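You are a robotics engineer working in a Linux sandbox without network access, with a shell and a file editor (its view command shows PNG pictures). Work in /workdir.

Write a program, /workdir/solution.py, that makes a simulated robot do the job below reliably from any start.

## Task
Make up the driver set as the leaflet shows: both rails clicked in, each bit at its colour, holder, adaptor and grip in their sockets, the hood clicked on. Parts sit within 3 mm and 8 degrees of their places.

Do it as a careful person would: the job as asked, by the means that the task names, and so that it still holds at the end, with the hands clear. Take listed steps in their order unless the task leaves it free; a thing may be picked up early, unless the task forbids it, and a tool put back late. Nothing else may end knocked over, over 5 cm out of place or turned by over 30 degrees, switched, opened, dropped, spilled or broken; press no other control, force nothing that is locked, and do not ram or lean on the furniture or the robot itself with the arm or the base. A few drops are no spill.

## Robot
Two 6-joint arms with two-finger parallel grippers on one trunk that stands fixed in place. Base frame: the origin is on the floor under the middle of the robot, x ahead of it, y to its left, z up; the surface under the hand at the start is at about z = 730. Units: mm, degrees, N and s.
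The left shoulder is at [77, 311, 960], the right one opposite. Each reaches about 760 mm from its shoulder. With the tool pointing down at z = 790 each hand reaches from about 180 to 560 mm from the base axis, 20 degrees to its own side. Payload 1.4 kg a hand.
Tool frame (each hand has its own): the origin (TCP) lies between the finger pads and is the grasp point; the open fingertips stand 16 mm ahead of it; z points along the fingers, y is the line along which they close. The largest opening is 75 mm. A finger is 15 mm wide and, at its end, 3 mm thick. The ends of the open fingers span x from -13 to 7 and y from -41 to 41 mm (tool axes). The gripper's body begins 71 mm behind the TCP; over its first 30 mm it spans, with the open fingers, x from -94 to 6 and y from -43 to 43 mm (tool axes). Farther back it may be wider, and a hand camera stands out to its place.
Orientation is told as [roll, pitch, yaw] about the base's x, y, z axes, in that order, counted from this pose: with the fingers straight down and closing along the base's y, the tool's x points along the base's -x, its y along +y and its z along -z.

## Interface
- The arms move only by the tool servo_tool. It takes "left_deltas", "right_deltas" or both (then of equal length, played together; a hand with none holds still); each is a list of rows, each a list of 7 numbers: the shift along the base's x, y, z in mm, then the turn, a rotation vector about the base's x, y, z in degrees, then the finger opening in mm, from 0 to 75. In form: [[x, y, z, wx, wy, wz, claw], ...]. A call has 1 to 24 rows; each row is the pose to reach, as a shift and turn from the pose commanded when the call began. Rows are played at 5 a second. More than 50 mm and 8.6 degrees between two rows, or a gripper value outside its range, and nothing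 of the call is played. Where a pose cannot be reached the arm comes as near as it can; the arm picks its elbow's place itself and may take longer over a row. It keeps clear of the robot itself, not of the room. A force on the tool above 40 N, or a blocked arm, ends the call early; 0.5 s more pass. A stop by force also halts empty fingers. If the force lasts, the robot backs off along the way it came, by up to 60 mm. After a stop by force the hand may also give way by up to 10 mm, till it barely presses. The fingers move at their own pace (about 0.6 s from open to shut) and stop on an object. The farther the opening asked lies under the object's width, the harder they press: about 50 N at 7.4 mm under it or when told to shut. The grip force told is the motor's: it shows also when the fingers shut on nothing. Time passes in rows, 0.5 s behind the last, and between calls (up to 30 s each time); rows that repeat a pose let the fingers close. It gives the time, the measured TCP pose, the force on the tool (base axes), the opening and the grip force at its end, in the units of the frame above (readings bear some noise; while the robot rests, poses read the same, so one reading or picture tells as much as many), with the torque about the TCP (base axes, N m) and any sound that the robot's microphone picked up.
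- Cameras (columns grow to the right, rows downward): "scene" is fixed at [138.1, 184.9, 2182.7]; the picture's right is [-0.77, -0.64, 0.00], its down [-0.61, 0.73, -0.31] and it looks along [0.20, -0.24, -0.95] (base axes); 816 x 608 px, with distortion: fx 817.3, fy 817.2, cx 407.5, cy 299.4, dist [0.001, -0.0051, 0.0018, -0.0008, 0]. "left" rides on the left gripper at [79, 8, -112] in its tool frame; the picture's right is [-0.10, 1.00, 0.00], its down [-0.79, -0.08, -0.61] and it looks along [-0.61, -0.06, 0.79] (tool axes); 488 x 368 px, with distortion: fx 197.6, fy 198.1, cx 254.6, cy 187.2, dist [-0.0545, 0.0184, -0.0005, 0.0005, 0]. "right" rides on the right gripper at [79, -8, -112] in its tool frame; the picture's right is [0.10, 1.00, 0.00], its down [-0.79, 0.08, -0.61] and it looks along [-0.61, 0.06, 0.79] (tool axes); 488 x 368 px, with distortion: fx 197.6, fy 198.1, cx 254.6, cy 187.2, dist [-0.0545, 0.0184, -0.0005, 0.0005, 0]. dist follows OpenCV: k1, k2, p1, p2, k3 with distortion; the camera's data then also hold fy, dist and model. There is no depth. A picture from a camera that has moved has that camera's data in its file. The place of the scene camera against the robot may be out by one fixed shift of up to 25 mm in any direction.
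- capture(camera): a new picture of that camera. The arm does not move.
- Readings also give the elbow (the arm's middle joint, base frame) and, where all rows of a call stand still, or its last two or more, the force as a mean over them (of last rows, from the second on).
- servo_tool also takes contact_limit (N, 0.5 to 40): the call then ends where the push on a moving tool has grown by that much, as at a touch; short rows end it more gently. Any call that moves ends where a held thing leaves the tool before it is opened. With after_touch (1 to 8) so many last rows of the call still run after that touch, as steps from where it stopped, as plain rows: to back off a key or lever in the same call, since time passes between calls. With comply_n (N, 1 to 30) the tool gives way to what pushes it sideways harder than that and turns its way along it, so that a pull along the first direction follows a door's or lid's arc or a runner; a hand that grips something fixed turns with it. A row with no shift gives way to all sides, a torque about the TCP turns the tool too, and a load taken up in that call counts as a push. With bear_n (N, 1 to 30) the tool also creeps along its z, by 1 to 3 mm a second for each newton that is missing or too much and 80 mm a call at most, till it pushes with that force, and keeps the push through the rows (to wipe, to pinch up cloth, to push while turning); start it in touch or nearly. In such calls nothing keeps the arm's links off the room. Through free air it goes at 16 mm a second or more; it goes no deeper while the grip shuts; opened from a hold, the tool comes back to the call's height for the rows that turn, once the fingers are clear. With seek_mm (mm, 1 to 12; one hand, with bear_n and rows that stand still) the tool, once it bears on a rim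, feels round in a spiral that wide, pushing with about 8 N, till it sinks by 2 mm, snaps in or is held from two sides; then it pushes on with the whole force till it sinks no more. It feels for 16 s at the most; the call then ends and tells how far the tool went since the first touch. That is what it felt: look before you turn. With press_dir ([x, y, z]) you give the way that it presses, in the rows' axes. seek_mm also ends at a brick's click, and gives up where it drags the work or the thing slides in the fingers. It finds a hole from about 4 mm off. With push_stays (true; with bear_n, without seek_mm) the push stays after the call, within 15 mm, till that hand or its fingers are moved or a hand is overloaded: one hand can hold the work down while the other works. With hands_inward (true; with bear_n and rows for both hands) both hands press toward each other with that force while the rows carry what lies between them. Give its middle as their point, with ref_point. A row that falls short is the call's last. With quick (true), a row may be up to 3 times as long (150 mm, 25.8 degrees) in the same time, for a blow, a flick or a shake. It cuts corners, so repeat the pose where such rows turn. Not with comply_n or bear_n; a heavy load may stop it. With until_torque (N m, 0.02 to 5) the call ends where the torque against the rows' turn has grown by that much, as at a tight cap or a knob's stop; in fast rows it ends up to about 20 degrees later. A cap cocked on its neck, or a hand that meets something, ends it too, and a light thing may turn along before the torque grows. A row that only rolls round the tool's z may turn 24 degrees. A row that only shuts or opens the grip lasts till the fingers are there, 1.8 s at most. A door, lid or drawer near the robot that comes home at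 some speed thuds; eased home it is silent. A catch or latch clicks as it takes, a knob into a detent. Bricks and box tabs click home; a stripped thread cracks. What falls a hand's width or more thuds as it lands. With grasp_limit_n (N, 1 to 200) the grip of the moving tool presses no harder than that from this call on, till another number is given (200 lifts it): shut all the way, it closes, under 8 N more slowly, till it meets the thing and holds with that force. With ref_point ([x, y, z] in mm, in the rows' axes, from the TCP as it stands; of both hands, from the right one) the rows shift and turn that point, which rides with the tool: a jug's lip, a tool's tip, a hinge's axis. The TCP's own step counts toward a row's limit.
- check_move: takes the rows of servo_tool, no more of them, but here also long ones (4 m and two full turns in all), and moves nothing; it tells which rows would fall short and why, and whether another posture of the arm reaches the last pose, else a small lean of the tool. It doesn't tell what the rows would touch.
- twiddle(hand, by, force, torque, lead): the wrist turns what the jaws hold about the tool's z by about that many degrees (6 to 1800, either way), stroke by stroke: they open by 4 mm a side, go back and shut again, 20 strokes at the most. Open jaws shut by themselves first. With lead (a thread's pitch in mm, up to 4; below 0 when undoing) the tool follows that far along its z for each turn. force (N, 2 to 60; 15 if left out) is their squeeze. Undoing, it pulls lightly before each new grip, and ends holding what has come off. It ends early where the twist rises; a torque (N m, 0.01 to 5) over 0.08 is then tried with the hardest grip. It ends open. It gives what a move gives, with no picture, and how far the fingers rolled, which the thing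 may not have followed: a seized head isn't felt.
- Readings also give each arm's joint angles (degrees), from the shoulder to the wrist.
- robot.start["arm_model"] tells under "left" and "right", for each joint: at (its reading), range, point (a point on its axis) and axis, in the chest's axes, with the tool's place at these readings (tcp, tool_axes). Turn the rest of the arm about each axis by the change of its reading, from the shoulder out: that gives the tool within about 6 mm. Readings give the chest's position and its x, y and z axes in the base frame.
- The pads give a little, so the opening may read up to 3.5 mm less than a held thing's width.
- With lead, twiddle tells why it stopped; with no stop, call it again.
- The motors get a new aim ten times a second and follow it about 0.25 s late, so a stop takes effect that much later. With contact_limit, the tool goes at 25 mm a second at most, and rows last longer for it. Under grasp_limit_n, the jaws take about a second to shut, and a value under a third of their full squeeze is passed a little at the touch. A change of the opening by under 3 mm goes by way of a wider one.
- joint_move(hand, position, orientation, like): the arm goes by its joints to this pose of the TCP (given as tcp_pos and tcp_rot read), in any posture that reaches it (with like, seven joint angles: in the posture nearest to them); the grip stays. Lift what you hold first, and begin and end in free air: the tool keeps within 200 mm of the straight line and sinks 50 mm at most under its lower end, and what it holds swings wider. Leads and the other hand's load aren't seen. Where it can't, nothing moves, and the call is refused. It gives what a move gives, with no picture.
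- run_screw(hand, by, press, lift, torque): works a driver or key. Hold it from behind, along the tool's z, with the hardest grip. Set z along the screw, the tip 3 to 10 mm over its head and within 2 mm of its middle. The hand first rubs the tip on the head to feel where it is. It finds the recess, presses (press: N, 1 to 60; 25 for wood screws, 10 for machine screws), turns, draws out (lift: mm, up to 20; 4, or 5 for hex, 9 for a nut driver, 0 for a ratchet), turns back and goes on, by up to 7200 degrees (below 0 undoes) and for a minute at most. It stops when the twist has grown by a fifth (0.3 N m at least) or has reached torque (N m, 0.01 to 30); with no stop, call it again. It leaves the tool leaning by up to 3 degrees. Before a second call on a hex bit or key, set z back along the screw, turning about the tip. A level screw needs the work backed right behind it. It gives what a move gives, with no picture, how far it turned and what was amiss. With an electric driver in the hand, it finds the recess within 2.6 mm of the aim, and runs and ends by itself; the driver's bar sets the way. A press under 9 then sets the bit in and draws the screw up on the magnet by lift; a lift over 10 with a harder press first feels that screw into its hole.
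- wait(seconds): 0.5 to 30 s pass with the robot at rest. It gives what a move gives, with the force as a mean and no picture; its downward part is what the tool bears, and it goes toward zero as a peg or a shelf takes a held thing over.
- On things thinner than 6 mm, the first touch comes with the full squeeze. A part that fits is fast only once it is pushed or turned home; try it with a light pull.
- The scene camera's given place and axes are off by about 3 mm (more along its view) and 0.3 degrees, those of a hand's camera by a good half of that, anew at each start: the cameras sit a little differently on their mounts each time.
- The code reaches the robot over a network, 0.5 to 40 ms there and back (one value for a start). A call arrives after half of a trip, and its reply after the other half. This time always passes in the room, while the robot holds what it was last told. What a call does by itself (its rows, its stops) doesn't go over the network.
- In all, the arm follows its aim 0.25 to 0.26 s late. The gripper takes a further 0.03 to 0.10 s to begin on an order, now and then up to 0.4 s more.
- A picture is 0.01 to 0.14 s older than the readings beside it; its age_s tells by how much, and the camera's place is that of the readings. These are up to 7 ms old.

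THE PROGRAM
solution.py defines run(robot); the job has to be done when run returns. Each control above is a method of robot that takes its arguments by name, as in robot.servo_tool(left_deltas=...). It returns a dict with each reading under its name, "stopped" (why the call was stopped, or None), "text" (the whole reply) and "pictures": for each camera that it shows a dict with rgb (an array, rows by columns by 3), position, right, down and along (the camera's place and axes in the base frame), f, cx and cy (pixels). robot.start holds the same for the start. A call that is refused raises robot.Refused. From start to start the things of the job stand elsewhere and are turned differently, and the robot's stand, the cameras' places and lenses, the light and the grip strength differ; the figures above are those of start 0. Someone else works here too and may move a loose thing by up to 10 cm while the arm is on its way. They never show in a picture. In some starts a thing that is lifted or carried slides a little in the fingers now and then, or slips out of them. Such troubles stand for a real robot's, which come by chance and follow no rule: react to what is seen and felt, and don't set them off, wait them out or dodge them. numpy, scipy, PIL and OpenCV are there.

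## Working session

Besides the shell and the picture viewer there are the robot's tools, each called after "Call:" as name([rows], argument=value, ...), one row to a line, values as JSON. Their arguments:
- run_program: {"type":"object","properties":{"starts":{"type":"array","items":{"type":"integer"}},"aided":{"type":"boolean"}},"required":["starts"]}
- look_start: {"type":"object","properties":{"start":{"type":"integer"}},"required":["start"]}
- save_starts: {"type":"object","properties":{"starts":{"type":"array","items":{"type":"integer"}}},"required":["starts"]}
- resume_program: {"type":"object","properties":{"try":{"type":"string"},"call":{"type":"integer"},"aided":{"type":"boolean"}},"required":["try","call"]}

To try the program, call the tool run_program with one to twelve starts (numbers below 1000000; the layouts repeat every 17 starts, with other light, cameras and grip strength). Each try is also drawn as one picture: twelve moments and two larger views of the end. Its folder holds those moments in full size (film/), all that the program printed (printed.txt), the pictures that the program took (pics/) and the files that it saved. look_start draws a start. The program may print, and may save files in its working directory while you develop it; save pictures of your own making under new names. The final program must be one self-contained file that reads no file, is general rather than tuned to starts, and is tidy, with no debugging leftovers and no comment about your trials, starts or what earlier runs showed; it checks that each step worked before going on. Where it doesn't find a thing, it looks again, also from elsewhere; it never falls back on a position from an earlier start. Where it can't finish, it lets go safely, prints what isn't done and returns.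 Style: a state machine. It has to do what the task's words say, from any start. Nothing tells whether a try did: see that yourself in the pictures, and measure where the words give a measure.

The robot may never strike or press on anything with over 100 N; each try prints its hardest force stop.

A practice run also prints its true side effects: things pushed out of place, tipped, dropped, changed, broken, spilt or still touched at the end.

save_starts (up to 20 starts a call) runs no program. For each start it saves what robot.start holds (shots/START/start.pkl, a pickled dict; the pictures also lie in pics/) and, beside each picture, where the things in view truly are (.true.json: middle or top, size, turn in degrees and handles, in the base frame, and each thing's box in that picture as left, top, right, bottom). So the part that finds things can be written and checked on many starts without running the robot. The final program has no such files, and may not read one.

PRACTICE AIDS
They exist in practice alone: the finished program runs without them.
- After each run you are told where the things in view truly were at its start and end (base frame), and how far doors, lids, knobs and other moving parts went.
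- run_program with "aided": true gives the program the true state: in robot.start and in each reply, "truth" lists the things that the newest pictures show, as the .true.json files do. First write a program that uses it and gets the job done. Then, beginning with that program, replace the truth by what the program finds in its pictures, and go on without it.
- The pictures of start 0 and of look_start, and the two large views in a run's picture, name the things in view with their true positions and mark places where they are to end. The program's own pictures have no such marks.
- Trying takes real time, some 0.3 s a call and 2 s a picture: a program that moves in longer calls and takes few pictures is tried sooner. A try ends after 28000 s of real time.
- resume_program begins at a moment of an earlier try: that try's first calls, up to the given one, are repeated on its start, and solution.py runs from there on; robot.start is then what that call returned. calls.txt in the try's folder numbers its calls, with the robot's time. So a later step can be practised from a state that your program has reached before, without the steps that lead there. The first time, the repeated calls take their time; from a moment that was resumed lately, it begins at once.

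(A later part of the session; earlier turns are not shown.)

```bash
cd /workdir; cat src/32_relief.py src/34_kinds.py src/36_finder.py
```

```text
# ---------------------------------------------------------------------------------------------
# Free room: a map of heights, and the hand as a cloud of points.
# ---------------------------------------------------------------------------------------------

TIP, TIP_HALF, TIP_THICK = 16.2, 7.3, 3.5   # a fingertip: ahead of the TCP, half its width, its thickness
MARGINS = ((1, 0.2), (3, 2.5), (9, 8.0), (20, 18.0))        # grades of clearance: sideways, upward


class Relief:
    """How high things stand around the board, as it is and widened by each grade of clearance."""

    def __init__(self, board, bodies):
        self.corner = np.r_[board.frame[:2, 3] - (400, 750), 0]
        self.height = np.full((850, 1500), board.frame[2, 3] - BOARD_THICK, np.float32)
        for body in bodies:
            for piece in body.shape.bulk:
                self.add(piece, shifted(body.frame, -self.corner))
        grown, done, self.grades = self.height, 0, []
        for sideways, upward in MARGINS:
            size = (2 * (sideways - done) + 1,) * 2
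            grown = cv2.dilate(grown, cv2.getStructuringElement(cv2.MORPH_ELLIPSE if sideways < 10 else 0, size))
            self.grades.append(grown + np.float32(upward))
            done = sideways
        self.grades = np.array(self.grades)

    def add(self, piece, frame):
        corners = carry(frame, piece.corners)
        low = np.clip(np.floor(corners[:, :2].min(0)), 0, self.height.shape).astype(int)
        high = np.clip(np.ceil(corners[:, :2].max(0)) + 1, 0, self.height.shape).astype(int)
        if (high <= low).any():
            return
        covered = np.zeros(high - low, np.uint8)
        cv2.fillConvexPoly(covered, cv2.convexHull(np.int32((corners[:, 1::-1] - low[::-1]) * 8)), 1, cv2.LINE_8, 3)
        x, y = np.ogrid[low[0]:high[0], low[1]:high[1]]
        top = np.full(covered.shape, corners[:, 2].max())
        for normal, offset in zip(piece.normals @ frame[:3, :3].T, piece.offsets):
            if normal[2] > 0.3:
                top = np.minimum(top, (offset + normal @ frame[:3, 3] - normal[0] * x - normal[1] * y) / normal[2])
        patch = self.height[low[0]:high[0], low[1]:high[1]]
        np.maximum(patch, top, out=patch, where=covered > 0, casting="unsafe")

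    def cells(self, points):
        at = np.clip(points[..., :2] - np.float32(self.corner[:2] - 0.5), 0, np.float32(self.height.shape) - 1)
        return at[..., 0].astype(np.int32), at[..., 1].astype(np.int32)

    def under(self, points):
        return self.height[self.cells(points)]

    def touches(self, points, grade):
        """Which points lack the clearance of their grade."""
        return points[..., 2] < self.grades[(grade, *self.cells(points))]

    def open_places(self, places, radius):
        """Which places have nothing but their own level within this distance."""
        near = lattice(*[np.arange(-radius, radius + 1, 3)] * 2, [0])
        heights = self.under(places[:, None] + near[np.linalg.norm(near, axis=1) <= radius])
        return (heights.max(1) < places[:, 2] + 1) & (self.under(places) > places[:, 2] - 1)


def hand_cloud():
    """Points on the shut hand, how each moves with the opening, and the grade of clearance it needs."""
    points, sides, grades = [], [], []
    depths, fars, thicks = (-44.5, -12.2, 0, 10, TIP), (-60, -28.3, -17, -8.5, -TIP_HALF), (21.3, 7.3, 5, 3.6, TIP_THICK)
    for side, z in itertools.product((1, -1), (TIP, 12, 7, 2, -4, -12, -22, -33, -44.5)):
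        far, thick = np.interp(z, depths, fars), np.interp(z, depths, thicks)
        across = np.linspace(TIP_HALF, far, 4 if z > 0 else 5)
        ring = [(x, side * thick, z) for x in across] + [(x, 0, z) for x in across[[0, -1]]]
        points, sides, grades = points + ring, sides + [side / 2] * len(ring), grades + [int(z < -5)] * len(ring)
    body = [(x, y, z) for x, y, z in lattice(np.linspace(-94, 8, 6), np.linspace(-46, 46, 5), (-64, -100))
            if abs(y) > 40 or abs(x + 43) > 45]
    body += [(50 * np.cos(a) - 44, 50 * np.sin(a), z) for a, z in lattice(np.arange(8) * np.pi / 4, (-140, -190, -240))]
    body += [(79, 0, -112) + turn(-EY * 37.6) @ corner for corner in lattice((-17, 17), (-25, 0, 25), (-22, 3))]
    body += [(25, 0, -145), (55, 0, -135)]
    return (np.float32(points + body), np.float32(np.outer(sides + [0] * len(body), EY)),
            np.array(grades + [2] * len(body)))


HAND, HAND_SPREAD, HAND_GRADES = hand_cloud()


def hand_at(tools, openings):
    """The hand's cloud at each of these poses and openings."""
    return carry_each(tools, HAND + np.float32(openings).reshape(-1, 1, 1) * HAND_SPREAD)


def upward(tool):
    """The way out of a grasp: as steep as can be in the plane of the pads."""
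    return unit(EZ - tool[2, 1] * tool[:3, 1])


def opened(tools, gap):
    """Where a hand with sloping jaws has to be so that its lower finger stays put as they open."""
    return shifted(tools, gap * np.clip(tools[..., 2:3, 1] / 0.25, -1, 1) * tools[..., :3, 1])


# ---------------------------------------------------------------------------------------------
# The parts: how each kind can lie, be held and go into its place.
# ---------------------------------------------------------------------------------------------

def jaws_at(point, axes, drop):
    """The tool's pose when its pads hold a point and their lowest corner is that far below it."""
    x, _, z = -upward(pose(axes=axes)) @ axes
    pad = 4.4 * x
    return pose(point - axes @ (pad, 0, (TIP * z + TIP_HALF * abs(x) - drop - pad * x) / z), axes)


class Grasps:
    """Ways to hold a part: the tool's pose on it, the jaws' width, a cost, and whether it may be seated so."""

    def __init__(self, rows):
        self.rows = list(rows)
        self.tools, self.widths, self.costs, self.final = (np.array(column) for column in zip(*self.rows))


class Part(Body):
    """A loose thing. In the case its foot goes to seat, passing the rim of its place at the height entry."""

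    def __init__(self, name, shape, seat, entry):
        super().__init__(shape, None)
        self.name, self.seat, self.entry = name, pose(seat, turn(-90 * EZ)), entry
        self.middle = np.array([0, 0, shape.cloud[:, 2].max() / 2])
        self.found = self.seated = self.askew = self.keyed = False
        self.anchor, self.misses, self.tries = None, [], 0

    @property
    def centre(self):
        return carry(self.frame, self.middle)


class Peg(Part):
    """A round part that is held at its waist. lead_in: how far a six-sided foot goes in at any turn."""

    def __init__(self, name, shape, seat, entry, width, waist, lead_in=None):
        super().__init__(name, shape, seat, entry)
        self.width, self.waist, self.lead_in = width, waist, lead_in
        self.lying = pose((-waist, 0, width / 2), turn(90 * EY))
        self.rests = [(np.eye(4), [0]), (self.lying, range(0, 360, 10))]

    def resting_play(self, shift, spin):
        upright = self.frame[2, 2] > 0.9
        return np.array([shift, shift, 0.1, 0.3, 0.3, 0.01 if upright else spin])

    def seats(self):
        """Turns about its axis at which it may go in."""
        return level_poses([(0, 0, 0)], range(0, 360, 60 if self.keyed else 20))

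    def stages(self):
        """Poses in which it can be put down, each with the poses from which it falls into that one."""
        return [(np.eye(4), []), (self.lying, [])]

    def grasps(self):
        rows, radius = [], self.width / 2
        for heading, lean, drop in lattice(range(0, 360, 15), (-10, 0, 10, 20, 30, 40, 50), (9.5, 5.5)):
            tool = jaws_at((0, 0, self.waist), tool_axes(heading, lean), drop)
            rows.append((tool, self.width, 0.8 * (drop < 7), lean >= 0))
        for heading, lean, tilt, floor in lattice((0, 180), (-37, -33, -29, -25, -15, 0, 15, 25, 33, 38),
                                                  (0, 15, -15), (0.5, 2.8)):
            drop = (radius - floor - (radius + TIP_THICK) * abs(np.sin(np.radians(tilt)))) / np.cos(np.radians(tilt))
            if drop > 2.4:
                tool = jaws_at((0, 0, radius), turn(EX * tilt) @ tool_axes(heading, lean), drop)
                rows.append((inverse(self.lying) @ tool, self.width, 0.5 + max(5 - drop, 0), False))
        return Grasps(rows)

    def squared(self, frame):
        """A pose in the hand, made such as the shut jaws leave it."""
        waist, axis = carry(frame, (0, 0, self.waist)), frame[:3, 2]
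        axes = turn(np.degrees(np.cross(axis, unit(axis * (1, 0, 1))))) @ frame[:3, :3]
        return pose(waist * (1, 0, 1) - axes[:, 2] * self.waist, axes)


class Block(Part):
    """A long box that is held across its width. floor: how far above its foot the fingers have to end."""

    def __init__(self, name, shape, seat, entry, size, floor, rolls=(0,)):
        super().__init__(name, shape, seat, entry)
        self.size, self.width, self.floor = size, size[1], floor
        self.faces = [self.rolled(roll) for roll in rolls]
        self.rests = [(face, range(0, 360 if roll else 180, 6)) for face, roll in zip(self.faces[:2], rolls)]

    def rolled(self, angle):
        """Its pose on a floor when it is rolled about its length."""
        cos, sin = np.abs(turn(EX * angle)[1:, 1])
        axes = turn(EX * angle)
        return pose(EZ * (self.size[1] * sin + self.size[2] * cos) / 2 - axes @ self.middle, axes)

    def resting_play(self, shift, spin):
        return np.array([shift, shift, 0.1, 0.1, 0.1, spin * 50 / self.size[0]])

    def seats(self):
        return level_poses([(0, 0, 0)], (0, 180))

    def stages(self):
        if self.frame[2, 2] > 0.9 and not self.on_hand or len(self.faces) == 1:
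            return [(self.faces[0], [])]
        return [(self.faces[0], [self.rolled(34), self.rolled(-34)])] + [(face, []) for face in self.faces[1:]]

    def grasps(self):
        rows = []
        for face in self.faces:
            upright = face is self.faces[0]
            wide, high = self.size[1:] if upright else self.size[:0:-1]
            level = {self.floor: 0.0, max(high - 26, 3.0): 0.0} if upright else {3.0: 0.0, high - 6.0: 0.7}
            for tilt in (0, 8, -8, 15, -15, 21, -21, 26, -26, 30, -30, 34, -34, 37, -37, 40, -40):
                cos, sin = np.cos(np.radians(tilt)), np.sin(np.radians(tilt))
                ends = level if tilt == 0 else {max(high - (wide * abs(sin) + 11) / cos - 2, 0.4): 1.0}
                for (floor, cost), heading, lean, along in itertools.product(
                        ends.items(), (0, 180), (-12, 0, 10, 20, 28, 35, 42), (0, 9, -9, 18, -18, 33, -33)):
                    near = np.array([along, np.copysign(wide / 2, -tilt), floor + TIP_THICK * abs(sin)])
                    rise = high - near[2]
                    width, overlap = wide * cos + rise * abs(sin), rise * cos - wide * abs(sin)
                    if overlap > 1.0 and width < 69:
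                        tipped = turn(EX * tilt)
                        point = near + tipped @ (0, np.copysign(width / 2, tilt), 4)
                        tool = jaws_at(point, tipped @ tool_axes(heading, lean), 4)
                        rows.append((inverse(face) @ tool, width, cost + (along / 24) ** 2 + 12 * sin ** 2 + 8 / overlap,
                                     upright and tilt == 0 and floor >= self.floor and abs(along) < 20))
        return Grasps(rows)

    def squared(self, frame):
        """A pose in the hand, made such as the shut jaws leave it."""
        across = frame[:3, 1 + int(abs(frame[1, 2]) > abs(frame[1, 1]))]
        axes = turn(unit(np.cross(across, EY * across[1])) * angle_between(across, EY * across[1])) @ frame[:3, :3]
        return pose(carry(frame, self.middle) * (1, 0, 1) - axes @ self.middle, axes)


def set_of_parts():
    """The parts in the leaflet's order."""
    parts = [Block("rail", rail_shape(), (RAIL_X, y, PLATE), 5.1, (88, 16, 14), 7.0, (0, 90, -90)) for y in (47, -47)]
    parts += [Peg(name + " bit", bit_shape(COLOURS[name]), (RAIL_X, y, 8), 12, 12, 31, 3) for name, y in BIT_PLACES.items()]
    return parts + [Peg("holder", holder_shape(), (SOCKET_X, 60, PLATE), 13, 12, 38, 2),
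                    Peg("adaptor", adaptor_shape(), (SOCKET_X, 0, PLATE), 13, 13, 29, 2),
                    Peg("grip", grip_shape(), (SOCKET_X, -60, PLATE), 11.6, 20, 26),
                    Block("hood", hood_shape(), (LIP_X, 0, PLATE), 6.2, (200, 58, 60), 34.0)]


# ---------------------------------------------------------------------------------------------
# Finding parts: first by colours that nothing known explains, then by their edges.
# ---------------------------------------------------------------------------------------------

def tones(colours):
    """Colours as brightness and tint, scaled so that 1 is a plain difference."""
    colours = np.float32(colours) + 10
    total = colours.sum(-1, keepdims=True)
    return np.concatenate([np.log(total) / 0.4, colours / total / 0.035], -1)


def apart(these, those):
    gap = these - those
    return np.sqrt(np.einsum("...c,...c->...", gap, gap))


class Finder:
    """What one view shows besides the known bodies, of which the board is the first."""

    def __init__(self, view, bodies, relief):
        self.view, self.bodies, self.relief = view, bodies, relief
        rows, columns = view.valid.shape
        self.grid = np.stack(np.meshgrid(np.arange(0, columns, 2.0), np.arange(0, rows, 2.0)), -1)
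        drawn, _, owner, _ = view.cast(bodies, self.grid)
        soft = cv2.GaussianBlur(view.image, (0, 0), 0.7)
        coarse, valid = soft[::2, ::2], view.valid[::2, ::2]
        wood = valid & (drawn == WOOD).all(-1)
        gain = np.median(coarse[wood], axis=0) / WOOD if wood.sum() > 300 else np.ones(3)
        table = valid & (owner < 0) & (apart(tones(coarse / gain), tones(UNKNOWN)) < 2)
        if table.sum() > 300:
            drawn[owner < 0] = np.median(coarse[table], axis=0) / gain
        self.tones = tones(soft / gain)
        self.odd = apart(self.tones, tones(cv2.medianBlur(np.uint8(soft), 61) / gain))
        expected = tones(np.pad(drawn.repeat(2, 0).repeat(2, 1), ((2, 2), (2, 2), (0, 0)), "edge"))
        for down, right in itertools.product((0, 2, 4), repeat=2):
            self.odd = np.minimum(self.odd, apart(self.tones, expected[down:down + rows, right:right + columns]))
        hand = np.isin(owner, [k for k, body in enumerate(bodies) if body.on_hand]).astype(np.uint8)
        self.open = view.valid & (cv2.dilate(hand, np.ones((3, 3))).repeat(2, 0).repeat(2, 1)[:rows, :columns] == 0)

    def evidence(self, part):
        """Points inside the part, and for each a picture of how much each pixel speaks for it."""
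        pieces = [piece for piece in part.shape.pieces if np.ptp(piece.corners, axis=0).min() > 2.5
                  or np.ptp(piece.corners, axis=0)[:2].min() > 15]
        samples = [piece.samples() for piece in pieces]
        maps = []
        for piece in pieces:
            unlike = np.minimum(*(apart(self.tones * LENIENT, tones(colour) * LENIENT) for colour in piece.colours[[0, -1]]))
            maps.append(np.clip(np.minimum(self.odd, 2.5) - np.maximum(unlike, 0.6), -1, 1.5) * self.open)
        which = np.repeat(np.arange(len(pieces)), [len(points) for points in samples])
        weights = np.array([2.0 if np.ptp(piece.corners, axis=0)[:2].min() > 11 else 1.0 for piece in pieces])[which]
        return np.vstack(samples), which, weights / weights.sum(), np.array(maps)

    def likeness(self, evidence, frames):
        """How well the colours fit the part at each frame, and how much of it is in sight."""
        points, which, weights, maps = evidence
        pixels = self.view.pixels(carry_each(inverse(self.view.camera) @ frames, points))
        at = np.clip(pixels + 0.5, 0, np.float32(self.open.shape[::-1]) - 1).astype(np.int32)
        return maps[which, at[..., 1], at[..., 0]] @ weights, self.open[at[..., 1], at[..., 0]] @ weights

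    def guesses(self, part, evidence):
        """The part in each of its rests at each pixel that has its colours."""
        points, which, weights, maps = evidence
        main = np.bincount(which, weights).argmax()
        anchor = points[which == main].mean(0)
        strength = cv2.blur(maps[main].clip(0), (5, 5))[::2, ::2]
        top = self.bodies[0].frame[2, 3]
        ground = self.view.ground(self.grid, top + anchor[2] / 2) - self.view.camera[:3, 3]
        strength[(np.linalg.norm(ground, axis=-1) > SIGHT) | (ground @ self.view.camera[:3, 2] < 0)] = 0
        pixels = self.grid[strength > max(0.15, np.sort(strength, axis=None)[-700])]
        for rest, headings in part.rests:
            held = carry(rest, anchor)
            for floor in (top - BOARD_THICK, top, top + 9):
                places = self.view.ground(pixels, floor + held[2]) - EZ * held[2]
                places = places[np.abs(self.relief.under(places) - floor) < 6]
                if len(places):
                    yield level_poses(places, headings) @ shifted(rest, -held * (1, 1, 0))

    def settle(self, part, frame):
        """Fits the part from this frame. It lies askew unless the floor under it is level."""
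        trial = Body(part.shape, frame)
        others = [Body(body.shape, body.frame, None, body.on_hand, False) for body in self.bodies]
        cloud = carry(frame, part.shape.cloud)
        low = cloud[cloud[:, 2] < cloud[:, 2].min() + 5]
        floor, top = cloud[:, 2].min(), self.bodies[0].frame[2, 3]
        trial.askew = floor > top + 4 or self.relief.under(low).max() > floor + 4
        part.frame, before = frame, part.frame
        trial.play = np.array([4, 4, 4, 9, 9, 6]) if trial.askew else part.resting_play(3, 6)
        part.frame = before
        search(self.view, others + [trial], trial, rounds=(2.0, 1.2))
        fit([self.view], others + [trial], (2.5, 1.5))
        return trial

    def spot(self, part, frames=None, taken=()):
        """The best fit of the part in this view, if there is a good one away from the places taken."""
        evidence = self.evidence(part)
        batches = [some for batch in (self.guesses(part, evidence) if frames is None else [frames])
                   for some in np.array_split(batch, len(batch) // 4000 + 1)]
        if not batches:
            return None
        frames, scores = np.concatenate(batches), np.concatenate([self.likeness(evidence, some)[0] for some in batches])
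        centres = carry_each(frames, [part.middle])[:, 0]
        for place in taken:
            scores[np.linalg.norm(centres - place, axis=1) < 9] = -1
        best = None
        for _ in range(6):
            k = scores.argmax()
            if scores[k] < (0.1 if best is None else 0.6 * best.colour):
                break
            trial = self.settle(part, frames[k])
            trial.colour, trial.sight = (value[0] for value in self.likeness(evidence, trial.frame[None]))
            trial.merit = trial.match + 0.5 * min(trial.colour, 1.0)
            if best is None or trial.merit > best.merit:
                best = trial
            alike = np.abs(frames[:, 2, 2] - frames[k, 2, 2]) < 0.5
            scores[alike & (np.linalg.norm(centres - centres[k], axis=1) < 14)] = -1
        return best


LENIENT = np.float32([0.7, 0.55, 0.55, 0.55])
SIGHT = 420.0
```

```bash
cd /workdir; cat src/40_chain.py src/50_arm.py; cat dev/lib.py dev/rig.py dev/x3.py dev/x4.py
```

```text
# ---------------------------------------------------------------------------------------------
# Kinematics
# ---------------------------------------------------------------------------------------------

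JOINTS = [0, 1, 3, 4, 5, 6]                 # the readings that belong to real joints
STRAIGHT = 14.0                             # the elbow's angle when the arm is stretched


def wrapped(angle):
    return (angle + 180) % 360 - 180


class Chain:
    """Kinematics of one arm: a swivel, three parallel joints and two wrist joints whose axes meet."""

    def __init__(self, start, side):
        model = start["arm_model"][side]
        chest = pose(start["chest position"], Rotation.from_matrix(np.array(start["chest axes"]).T).as_matrix())
        self.zero = np.array(model["at"])[JOINTS]
        self.low, self.high = np.array(model["range"])[JOINTS].T
        self.points = carry(chest, np.array(model["point"])[JOINTS])
        self.axes = unit(np.array(model["axis"])[JOINTS] @ chest[:3, :3].T)
        self.crosses = np.array([np.cross(np.eye(3), axis) for axis in self.axes])
        self.tool = chest @ pose(model["tcp"], Rotation.from_matrix(np.array(model["tool_axes"]).T).as_matrix())
        self.shoulder = self.points[0]

        self.plain = np.r_[self.zero[:4], 90.0, self.zero[5]]
        tool, axes, points = self.links(self.plain)
        wrist = points[5] + axes[5] * ((points[4] - points[5]) @ axes[5])
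        self.wrist = carry(inverse(tool), wrist)
        self.outward = np.cross(axes[1], EZ)
        self.bones = np.diff((np.vstack([self.shoulder, points[1:4], wrist]) @ np.c_[self.outward, EZ]) @ [1, 1j])
        self.gimbal = Rotation.from_matrix(np.c_[axes[4], axes[1], np.cross(axes[4], axes[1])]).as_matrix()
        self.from_gimbal = tool[:3, :3].T @ self.gimbal
        self.senses = np.sign([axes[0, 2], axes[5] @ self.gimbal[:, 2]])

    def links(self, angles):
        """The tool's pose, and each joint's axis and a point on it."""
        bend = np.radians(np.asarray(angles, float) - self.zero)[..., None, None]
        steps = np.zeros(bend.shape[:-2] + (4, 4))
        steps[..., :3, :3] = (np.eye(3) + np.sin(bend) * self.crosses
                              + (1 - np.cos(bend)) * (self.crosses @ self.crosses))
        steps[..., :3, 3] = self.points - np.einsum("...jab,jb->...ja", steps[..., :3, :3], self.points)
        steps[..., 3, 3] = 1
        for k in range(1, 6):
            steps[..., k, :, :] = steps[..., k - 1, :, :] @ steps[..., k, :, :]
        axes = np.einsum("...jab,jb->...ja", steps[..., :3, :3], self.axes)
        points = np.einsum("...jab,jb->...ja", steps[..., :3, :3], self.points) + steps[..., :3, 3]
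        return steps[..., 5, :, :] @ self.tool, axes, points

    def forward(self, angles):
        return self.links(angles)[0]

    def rates(self, angles, point=None):
        """How a point of the tool moves (mm) and turns (degrees) for a degree of each joint."""
        tool, axes, points = self.links(angles)
        point = tool[:3, 3] if point is None else point
        return np.vstack([np.radians(np.cross(axes, point - points)).T, axes.T])

    def solve(self, frames):
        """Joint angles for tool poses, and the room that is left: mm of reach or twice the degrees to a limit."""
        frames = np.asarray(frames, float)
        flat = frames.reshape(-1, 4, 4)
        wrist = flat[:, :3, :3] @ self.wrist + flat[:, :3, 3] - self.shoulder
        swing = np.arctan2(wrist[:, 1], wrist[:, 0]) - np.radians(azimuth(self.outward))
        back = Rotation.from_rotvec(-swing[:, None] * EZ).as_matrix()
        rest = self.gimbal.T @ back @ flat[:, :3, :3] @ self.from_gimbal
        pitch = np.arctan2(rest[:, 0, 2], rest[:, 2, 2])
        side, roll = -np.arcsin(np.clip(rest[:, 1, 2], -1, 1)), np.arctan2(rest[:, 1, 0], rest[:, 1, 1])
        stub, upper, fore, hand = self.bones
        span = np.hypot(wrist[:, 0], wrist[:, 1]) + 1j * wrist[:, 2] - stub - hand * np.exp(-1j * pitch)
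        fold = np.arccos(np.clip((abs(span) ** 2 - abs(upper) ** 2 - abs(fore) ** 2) / abs(2 * upper * fore), -1, 1))
        lift = np.angle(span) - np.angle(abs(upper) + abs(fore) * np.exp(-1j * fold))
        first, second = np.angle(upper) - lift, np.angle(fore) - (lift - fold)
        bends = np.c_[swing * self.senses[0], first, second - first, pitch - second, side, roll * self.senses[1]]
        angles = wrapped(self.plain + np.degrees(bends))
        room = np.minimum(abs(upper) + abs(fore) - abs(span),
                          2 * np.minimum(angles - self.low, self.high - angles).min(1))
        return angles.reshape(frames.shape[:-2] + (6,)), room.reshape(frames.shape[:-2])


# ---------------------------------------------------------------------------------------------
# One arm. "tool" is the pose that the motors tell, "true" the pose that the pictures have shown.
# ---------------------------------------------------------------------------------------------

LAG = np.array([0.27, 1.42, 0.72, 0.68, 0.72, 0.68])        # how far friction holds each joint back
DROOP = np.array([0.0, 0.2, 0.05, 0.0, 0.0, 0.0])           # where in that band gravity leaves it
JERK = np.array([0.16, 0.17, 0.28, 0.13, 0.13, 0.13])       # how uncertain a joint's stop is


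class Sag:
    """Learns from pictures how far the hand truly is from its readings, posture by posture."""

    STEADY = np.array([0.8, 1.0, 1.2, 2.0, 1.8, 1.8]) ** 2
    CHANGING = np.array([0.25, 0.5, 0.6, 0.9, 0.7, 0.5]) ** 2
    SLACK = np.array([0.15, 0.1, 0.1, 0.2, 0.1, 0.1]) ** 2
    FRAME = np.diag([3.0, 3.0, 3.0, 0.3, 0.3, 0.3]) ** 2
    SPAN = np.array([45.0, 35.0, 45.0, 45.0, 40.0, 70.0])

    def __init__(self, chain):
        self.chain = chain
        self.travel = 0.0
        self.looks = []

    def site(self, angles, travel):
        return angles, self.chain.rates(angles), travel

    def likeness(self, these, those):
        (qa, ja, ta), (qb, jb, tb) = ([np.array(column) for column in zip(*sites)] for sites in (these, those))
        near = np.exp(-0.5 * np.sum(((qa[:, None] - qb) / self.SPAN) ** 2, axis=2))[..., None]
        recent = np.exp(-np.abs(ta[:, None] - tb) / 4.0)[..., None]
        joints = self.STEADY + near * self.CHANGING + recent * self.SLACK
        blocks = np.einsum("aij,abj,bkj->aibk", ja, joints, jb)
        blocks += (0.5 + 0.5 * near[:, None]) * self.FRAME[None, :, None, :]
        return blocks.reshape(6 * len(these), 6 * len(those))

    def learn(self, angles, error, spread):
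        self.looks = self.looks[-44:] + [(self.site(angles, self.travel), error, spread)]
        sites, errors, spreads = zip(*self.looks)
        self.inverse = np.linalg.inv(self.likeness(sites, sites) + block_diag(*spreads))
        self.weights = self.inverse @ np.concatenate(errors)

    def expect(self, angles, travel=0.0):
        """The likely error at these angles, reached after that much more travel, and its covariance."""
        here = [self.site(angles, self.travel + travel)]
        own = self.likeness(here, here)
        if not self.looks:
            return np.zeros(6), own
        shared = self.likeness(here, [look[0] for look in self.looks])
        return shared @ self.weights, own - shared @ self.inverse @ shared.T


class Arm:
    def __init__(self, robot, side):
        self.robot, self.side = robot, side
        self.chain = Chain(robot.start, side)
        self.sag = Sag(self.chain)
        self.angles = self.chain.zero
        self.take(robot.start)
        self.aim, self.command, self.claw = self.tool, self.angles, min(self.opening, 75.0)
        self.told_mount = inverse(self.tool) @ camera_pose(robot.start["pictures"][side])
        self.mount = self.told_mount
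        self.lag = LAG.copy()

    def take(self, reply):
        rot = Rotation.from_euler("xyz", reply[self.side + "_tcp_rot"], degrees=True).as_matrix()
        self.note(pose(reply[self.side + "_tcp_pos"], rot @ TOOL_DOWN),
                  np.array(reply[self.side + "_joint angles"])[JOINTS])
        self.force = np.array(reply[self.side + "_contact_force"])
        self.opening = reply[self.side + "_opening"]
        self.reply = reply

    def note(self, tool, rough):
        """Sharpens the rounded joint angles with the tool's pose."""
        rates = self.chain.rates(rough)
        angles = rough + np.linalg.solve(rates.T @ rates + np.eye(6),
                                         rates.T @ step_between(self.chain.forward(rough), tool))
        self.sag.travel += np.abs(angles - self.angles).max()
        self.angles, self.tool = angles, self.chain.forward(angles)

    @property
    def true(self):
        return nudged(self.tool, self.sag.expect(self.angles)[0])

    def angles_for(self, frame):
        """The joint readings at which the hand truly has this pose."""
        angles = self.chain.solve(frame)[0]
        for _ in range(3):
            error = self.sag.expect(angles, np.abs(angles - self.angles).max())[0]
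            angles = self.chain.solve(nudged(frame, -error))[0]
        return np.clip(angles, self.chain.low + 2, self.chain.high - 2)

    def send(self, commands, claws=None, **options):
        """Plays rows given as joint commands. Tells whether they ran to their end."""
        frames = self.chain.forward(np.array(commands))
        claws = np.broadcast_to(self.claw if claws is None else claws, len(frames))
        for first in range(0, len(frames), 24):
            last = min(first + 24, len(frames)) - 1
            rows = [step_between(self.aim, frames[k]).tolist() + [float(claws[k])] for k in range(first, last + 1)]
            self.take(self.robot.servo_tool(**{self.side + "_deltas": rows}, **options))
            self.aim, self.command, self.claw = frames[last], np.array(commands[last]), float(claws[last])
            if self.reply["stopped"]:
                self.aim, self.command = self.tool, self.angles
                return False
        return True

    def rows_along(self, path, pace=1.0, ease=True):
        """Rows for a path of joint angles: paced, and set ahead of each joint by its friction."""
        path = np.array(path)
        frames = self.chain.forward(path)
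        steps = np.array([step_between(a, b) for a, b in zip(frames, frames[1:])])
        cost = np.hypot(np.linalg.norm(steps[:, :3], axis=1) / 42, np.linalg.norm(steps[:, 3:], axis=1) / 7.5)
        along = np.r_[0, np.cumsum(cost + 1e-6)]
        marks = [along[-1]]
        while marks[-1] > 0:
            marks.append(marks[-1] - min(pace, 0.06 * 2.2 ** (len(marks) - 1) if ease else pace))
        marks = (np.array(marks[-2::-1]) - marks[-1]) * along[-1] / (along[-1] - marks[-1])
        wanted = np.array([np.interp(marks, along, column) for column in path.T]).T
        lead, rows = np.clip(self.command - self.angles + DROOP, -self.lag, self.lag), []
        for before, angles in zip(np.vstack([path[0], wanted]), wanted):
            lead = np.clip(lead + 8 * (angles - before), -self.lag, self.lag)
            rows.append(angles + lead - DROOP)
        return rows

    def within_limits(self, rows):
        """The same rows, with more put between any two that lie too far apart."""
        out = [self.command]
        for row in rows:
            step = step_between(*self.chain.forward(np.array([out[-1], row])))
            count = int(max(length(step[:3]) / 47, length(step[3:]) / 8.2)) + 1
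            out += list(np.linspace(out[-1], row, count + 1)[1:])
        return out[1:]

    def line(self, start, goal):
        """Joint angles along the straight line between two postures."""
        first, last = self.chain.forward(np.array([start, goal]))
        step = step_between(first, last)
        shares = np.linspace(0, 1, int(length(step[:3]) / 10 + length(step[3:]) / 3) + 2)
        return list(self.chain.solve([nudged(first, step * share) for share in shares])[0][1:])

    def follow(self, path, claw=None, pace=1.0, rest=True, **options):
        rows = self.rows_along([self.angles] + list(path), pace, ease=rest)
        if rest:
            rows += [rows[-1], 0.3 * rows[-1] + 0.7 * (path[-1] - DROOP)]
        return self.send(self.within_limits(rows), claw, **options)

    def move(self, *frames, **options):
        """Takes the hand along straight lines through these true poses."""
        path = [self.angles]
        for frame in frames:
            path += self.line(path[-1], self.angles_for(frame))
        return self.follow(path[1:], **options)

    def trim(self, point, wish, weights):
        """A small step (shift of a point on the tool, turn) by those joints that can make it most exactly."""
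        rates = self.chain.rates(self.angles, point) * np.asarray(weights)[:, None]
        wish, best = wish * weights, (np.inf, None)
        for chosen in itertools.product((0.0, 1.0), repeat=6):
            some = rates * chosen
            step = np.linalg.solve(some.T @ some + 0.02 * np.eye(6), some.T @ wish)
            cost = np.sum((some @ step - wish) ** 2) + np.sum((some * JERK) ** 2)
            best = min(best, (cost, step), key=lambda pair: pair[0])
        step = best[1]
        moving = np.abs(step) > 0.04
        if not moving.any():
            return False
        goal, lead = self.angles + step - DROOP, np.sign(step) * moving * self.lag
        before = self.angles
        rows = [goal + lead - 0.6 * step, goal + lead - 0.2 * step, goal + lead, goal + lead, goal + 0.2 * lead]
        self.send(self.within_limits(rows))
        self.last_trim = step, self.angles - before
        return True

    def set_claw(self, claw, **options):
        self.send([self.command], claw, **options)

    def reset_aim(self, frame):
        """Goes to a pose in free air by a call that makes the commanded pose known again."""
        command = self.angles_for(frame) - DROOP
        aim = self.chain.forward(command)
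        rot = Rotation.from_matrix(aim[:3, :3] @ TOOL_DOWN).as_euler("xyz", degrees=True)
        self.take(self.robot.joint_move(hand=self.side, position=aim[:3, 3].tolist(), orientation=rot.tolist(),
                                        like=np.insert(command, 2, 0).tolist()))
        self.aim, self.command = aim, command

    def picture(self):
        """A view from the hand's camera, at the pose that is expected and with the play that this has."""
        picture = self.robot.capture(camera=self.side)["pictures"][self.side]
        self.note(camera_pose(picture) @ inverse(self.told_mount), self.angles)
        error, spread = self.sag.expect(self.angles)
        view = View(picture, nudged(self.tool, error), self.mount)
        view.play = np.linalg.inv(2 * spread + np.diag([0.5, 0.5, 0.5, 0.2, 0.2, 0.2]) ** 2)
        return view

    def learn(self, view):
        self.sag.learn(self.angles, step_between(self.tool, view.frame),
                       view.spread + np.diag([0.05, 0.05, 0.05, 0.02, 0.02, 0.02]) ** 2)
import glob,pickle,json,sys,time,os
for _f in sorted(glob.glob('/workdir/src/*.py')): exec(compile(open(_f).read(),_f,'exec'))
from mont import mont
np.set_printoptions(precision=2,suppress=True,linewidth=180)
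CASE={0:(520,-130),1:(470,-80),2:(520,-30),3:(470,-130),4:(470,-80),5:(520,-80),6:(470,-130),7:(470,20),8:(470,-80),9:(470,-30),10:(470,-30),11:(470,20),12:(520,20),13:(470,-80),14:(520,-130),15:(470,-130),16:(470,20)}
def tcp(o,side): return pose(o[side+'_tcp_pos'],Rotation.from_euler('xyz',o[side+'_tcp_rot'],degrees=True).as_matrix()@TOOL_DOWN)
def overlay(view,bodies,scale=3,crop=None,rot=True,gamma=0.8):
    im=(255*(view.image/255)**gamma).astype(np.uint8)[:,:,::-1]
    im=cv2.resize(im,None,fx=scale,fy=scale,interpolation=cv2.INTER_CUBIC)
    e=Edges(view,bodies)
    if len(e.local):
        off,al=e.match(view,2.)
        for p,o,a in zip(e.pixels,off,al):
            c=(0,255,0) if a>.55 and abs(o)<.5 else (0,255,255) if a>.55 and abs(o)<1 else (0,0,255)
            cv2.circle(im,tuple(np.round(((p+.5)*scale-.5)*4).astype(int)),4,c,-1,cv2.LINE_AA,2)
    if crop is not None:
        x0,y0,x1,y1=[max(0,int(v*scale)) for v in crop];im=im[y0:y1,x0:x1]
    return np.ascontiguousarray(im[::-1,::-1] if rot else im)
# development only: a robot wrapper that logs all calls
import pickle,os
class Rig:
    def __init__(s,robot):
        s.robot=robot;s.start=robot.start;s.Refused=robot.Refused;s.f=open('calls.pkl','wb');s.n=0
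        pickle.dump(('start',{},dict(robot.start)),s.f)
    def __getattr__(s,name):
        if name.startswith('__'): raise AttributeError(name)
        def call(**kw):
            s.n+=1
            try: o=getattr(s.robot,name)(**kw)
            except s.Refused as e:
                pickle.dump((name,kw,{'refused':str(e)}),s.f);s.f.flush();raise
            pickle.dump((name,kw,dict(o)),s.f);s.f.flush();return o
        return call
def load(p):
    out=[]
    with open(p,'rb') as f:
        while True:
            try: out.append(pickle.load(f))
            except EOFError: return out
from lib import *
from rig import *
NOM=pickle.load(open('/workdir/v/PF.pkl','rb'))[1]
def own(frame,spreads):
    R=block_diag(frame[:3,:3],frame[:3,:3]);return R@np.diag(1/np.array(spreads,float)**2)@R.T
class X:
    def __init__(s,robot,state=None):
        s.robot=robot=Rig(robot);s.out=open('out.txt','w');s.shots=[]
        s.th=robot.start['truth']
        s.c=np.array([t for t in s.th if t['name']=='red collar bit'][0]['centre'])-[40,260,25]
        s.R=Arm(robot,'right');s.L=Arm(robot,'left')
        s.board=Body(board_shape(),pose(s.c));s.case=Body(case_shape(),pose(s.c),[.15,.15,.01,.01,.01,.06]);s.parts={}
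        for t in s.th:
            n=t['name'];sh=rail_shape() if n=='bit rail' else bit_shape(COLOURS[n.split()[0]]) if 'collar' in n else holder_shape() if 'holder' in n else adaptor_shape() if 'adaptor' in n else grip_shape() if 'stubby' in n else hood_shape() if 'hood' in n else None
            if sh is None: continue
            n=n.split()[0] if 'collar' in n else n.split()[-1]
            if n=='rail': n='rail2' if 'rail1' in s.parts else 'rail1'
            s.parts[n]=Body(sh,pose((*t['centre'][:2],t['foot_top_z'][0]),turn(EZ*t['yaw'])))
        s.held={'left':None,'right':None}
    def P(s,*a): print(*a,file=s.out,flush=True)
    def calib(s,A):
        vs=[];f=np.eye(4);play=np.array([1.8,1.5,1.8,.2,.2,.2])
        for op in(75,20):
            A.set_claw(op);v=A.picture();v.play=None;b=Body(finger_shape(A.opening),f,play,on_hand=True)
            bs=[b,Body(s.board.shape,s.board.frame,used=False)]
            fit([v],bs,(4,2,1.5),{b:f});f=b.frame;play=np.linalg.inv(b.spread);s.P('calib',op,step_between(np.eye(4),f),'%.2f'%b.match)
        A.mount=inverse(f)@A.mount
    def look(s,A,tag='',free=None,play=None):
        v=A.picture();h=s.held[A.side];g=v.frame
        for b in s.parts.values(): b.play=None
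        if free is not None: free.play=play
        if h is not None: h.play=play if (free is h) else np.linalg.inv(np.linalg.inv(h.inhand)+np.diag([.1,.03,.1,.1,.2,.1])**2)
        bs=[s.board,s.case,Body(finger_shape(A.opening),np.eye(4),on_hand=True,used=False)]+[b for b in s.parts.values() if not b.on_hand or b is h]
        pri={b:b.frame for b in bs+[v]}
        if np.trace(np.linalg.inv(v.play)[:3,:3])>12: search(v,bs,v)
        fit([v],bs,(4,2,1.5),pri)
        if s.board.match>.4 or s.case.match>.4: A.learn(v)
        else: s.P('LOST')
        if h is not None: h.inhand=np.linalg.inv(h.spread*3+np.eye(6)*1e-4)
        s.shots.append((tag,A.side,v.image.astype(np.uint8),v.f,v.centre,v.frame,A.mount,A.opening,s.case.match,[(n,b.frame,b.on_hand) for n,b in s.parts.items() if b in bs],s.case.frame,s.robot.n));pickle.dump(s.shots,open('shots.pkl','wb'));s.v=v
        return v
    def align(s,A,goal,point=(0,0,0),w=(1,1,.3,.25,.25,.15),n=3,tol=.5):
        for i in range(n+1):
            s.look(A,'align');T=goal();pt=point() if callable(point) else point;tip=carry(A.true,pt);wish=step_between(A.true,T);wish[:3]=carry(T,pt)-tip
            if i==n or length(wish*w)<tol or not A.trim(tip,wish,np.array(w)): break
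        s.P('  aligned',i,-wish,'%.2f'%s.case.match)
    def over(s,A,T,up,claw=None,z=880):
        a=A.true;A.move(pose((*a[:2,3],max(z,a[2,3])),a[:3,:3]),pose((*T[:2,3],z),T[:3,:3]),shifted(T,(0,0,up)),claw=claw)
    def pick(s,A,name,grasp,width,up=40,play=(1,1,.05,.1,.1,1),rise=55):
        p=s.parts[name];goal=lambda:grasp(p.frame)
        s.over(A,goal(),rise,claw=min(75,width+20));s.look(A,'over',p,play);A.move(goal(),pace=.4);s.look(A,'at',p,np.array(play)/2);s.align(A,goal,w=(.7,.7,.7,.25,.25,.15),tol=1.,n=2)
        A.set_claw(0);s.look(A,'closed',p,own(p.frame,(.7,.7,.05,1,1,1) if width!=16 and width<50 else (.5,.5,.05,.2,.2,1)));G=A.true
        p.frame=inverse(G)@p.frame;p.on_hand=True;p.inhand=np.linalg.inv(np.diag([.3,.2,.3,.3,.5,.3])**2);s.held[A.side]=p;f=p.frame
        s.P('closed',name,A.opening,A.force,'inhand',f[:3,3],f[:3,2],'%.2f'%p.match)
        A.move(shifted(G,(0,0,up)),pace=.4);s.look(A,'lifted');s.P('lifted',A.opening,step_between(f,p.frame),'%.2f'%p.match)
    def release(s,A,claw):
        p=s.held[A.side];p.frame=A.true@p.frame;p.on_hand=False;s.held[A.side]=None;A.set_claw(claw)
    def say(s,A):
        t=A.reply['text'].split('chest axes')[1].split('\n',1)
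        return t[1].replace('\n',' | ') if len(t)>1 else ''
    def where(s,A,Y):
        p=s.held[A.side];return step_between(Y(),A.true@p.frame)
    def truth(s,A,n):
        o=s.robot.capture(camera=A.side);return [(np.array(t['centre'])-s.c,t['yaw'],t['tilt']) for t in o['truth'] if n in t['name']]
    def place(s,A,Y,depth,w,claw,steps=(2,6,12,20),tag=''):
        p=s.held[A.side];goal=lambda up:(lambda:shifted(Y(),(0,0,up))@inverse(p.frame))
        s.over(A,goal(0)(),depth+22);s.look(A,'above');A.move(goal(depth+2)(),pace=.4);s.align(A,goal(depth+2),lambda:p.frame[:3,3],w)
        s.P('N',s.robot.n,tag)
        A.move(goal(depth-3)(),pace=.1);s.look(A,'down');s.P('down',s.where(A,Y),A.force,s.say(A))
        for dz in steps:
            A.follow(A.line(A.angles,A.angles_for(goal(-dz)())),pace=.1,rest=False);s.look(A,'press');s.P('press',dz,s.where(A,Y),A.force,A.opening,s.say(A))
        A.send(A.within_limits([A.angles]));s.release(A,claw);A.move(shifted(A.true,(0,0,45)),pace=.4);s.look(A,'after',p,own(p.frame,(1,1,1,2,2,2)));s.P('after',step_between(Y(),p.frame),'%.2f'%p.match,'case',step_between(s.board.frame,s.case.frame))
from x3 import *
STIFF=np.array([70,70,70,10,10,10.])
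class Y(X):
    def look(s,A,tag='',free=None,play=None):
        v=A.picture();h=s.held[A.side]
        for b in s.parts.values(): b.play=None
        if free is not None: free.play=play
        bs=[s.board,s.case,Body(finger_shape(A.opening),np.eye(4),on_hand=True,used=False)]+[b for b in s.parts.values() if not b.on_hand or b is h]
        pri={b:b.frame for b in bs+[v]}
        if h is not None: h.play=np.array([.25,.15,.25,.3,.5,.3]);pri[h]=h.anchor
        if np.trace(np.linalg.inv(v.play)[:3,:3])>12: search(v,bs,v)
        fit([v],bs,(4,2,1.5),pri)
        if s.board.match>.4 or s.case.match>.4: A.learn(v)
        else: s.P('LOST')
        s.shots.append((tag,A.side,v.image.astype(np.uint8),v.f,v.centre,v.frame,A.mount,A.opening,s.case.match,[(n,b.frame,b.on_hand) for n,b in s.parts.items() if b in bs],s.case.frame,s.robot.n));s.v=v
        return v
    def dump(s): pickle.dump(s.shots,open('shots.pkl','wb'))
    def pick(s,A,name,grasp,width,up=40,play=(1,1,.05,.1,.1,1),rise=55,**kw):
        p=s.parts[name];goal=lambda:grasp(p.frame)
        s.over(A,goal(),rise,claw=min(75,width+20));s.look(A,'over',p,play);A.move(goal(),pace=.4);s.look(A,'at',p,np.array(play)/2);s.align(A,goal,w=(.7,.7,.7,.25,.25,.15),tol=1.,n=2)
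        A.set_claw(0,**kw);s.look(A,'closed',p,own(p.frame,(.7,.7,.05,1,1,1) if width!=16 and width<50 else (1,1,.05,.2,.2,1)));G=A.true
        p.frame=p.anchor=inverse(G)@p.frame;p.on_hand=True;s.held[A.side]=p;f=p.frame
        s.P('closed',name,A.opening,A.force,'inhand',f[:3,3],f[:3,2],'%.2f'%p.match)
        A.move(shifted(G,(0,0,up)),pace=.4);s.look(A,'lifted');s.P('lifted',A.opening,step_between(f,p.frame),'%.2f'%p.match)
    def bias(s,A,pt,F):
        J=A.chain.rates(A.angles,pt);return np.degrees(np.degrees(J[:3].T@np.array(F,float))/1000/STIFF)
    def go(s,A,step,F,hold=2,pace=.08):
        """step of the held part's foot from where it is, with a downward force"""
        p=s.held[A.side];now=A.true@p.frame;T=nudged(now,np.array(step,float))@inverse(p.frame)
        q=A.chain.solve(T@inverse(A.true)@A.tool)[0]
        b=s.bias(A,now[:3,3],(0,0,-F));A.command=A.command-getattr(A,'b',0)
        rows=A.rows_along([A.angles]+A.line(A.angles,q),pace,ease=False);A.command=A.command+getattr(A,'b',0)
        rows+=[rows[-1]]*hold;old=getattr(A,'b',0*b);n=len(rows)
        rows=[r+old+(b-old)*min(1,(k+1)/(n-1)) for k,r in enumerate(rows)];A.b=b
        A.send(A.within_limits(rows))
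    def relax(s,A): A.b=np.zeros(6);A.send(A.within_limits([A.angles]))
    def rep(s,A,Y,tag):
        s.look(A,tag);p=s.held[A.side];s.P('  ',len(s.shots)-1,tag,s.where(A,Y),'F',A.force,A.opening,'m %.2f %.2f'%(p.match,s.case.match),'slid',step_between(p.anchor,p.frame),s.say(A));return s.where(A,Y)
    def bring(s,A,Y,depth,w,up=1.5):
        p=s.held[A.side];goal=lambda up:(lambda:shifted(Y(),(0,0,up))@inverse(p.frame))
        s.over(A,goal(0)(),depth+22,z=900);s.look(A,'above');A.move(goal(depth+up)(),pace=.4);s.align(A,goal(depth+up),lambda:p.frame[:3,3],w);s.P('N',s.robot.n)
    def leave(s,A,Y,claw,name):
        p=s.held[A.side];s.relax(A);s.release(A,claw);A.move(shifted(A.true,(0,0,45)),pace=.4);s.look(A,'after',p,own(p.frame,(1,1,1,2,2,2)));s.P('after',step_between(Y(),p.frame),'%.2f'%p.match,'case',step_between(s.board.frame,s.case.frame),s.truth(A,name));s.dump()
```

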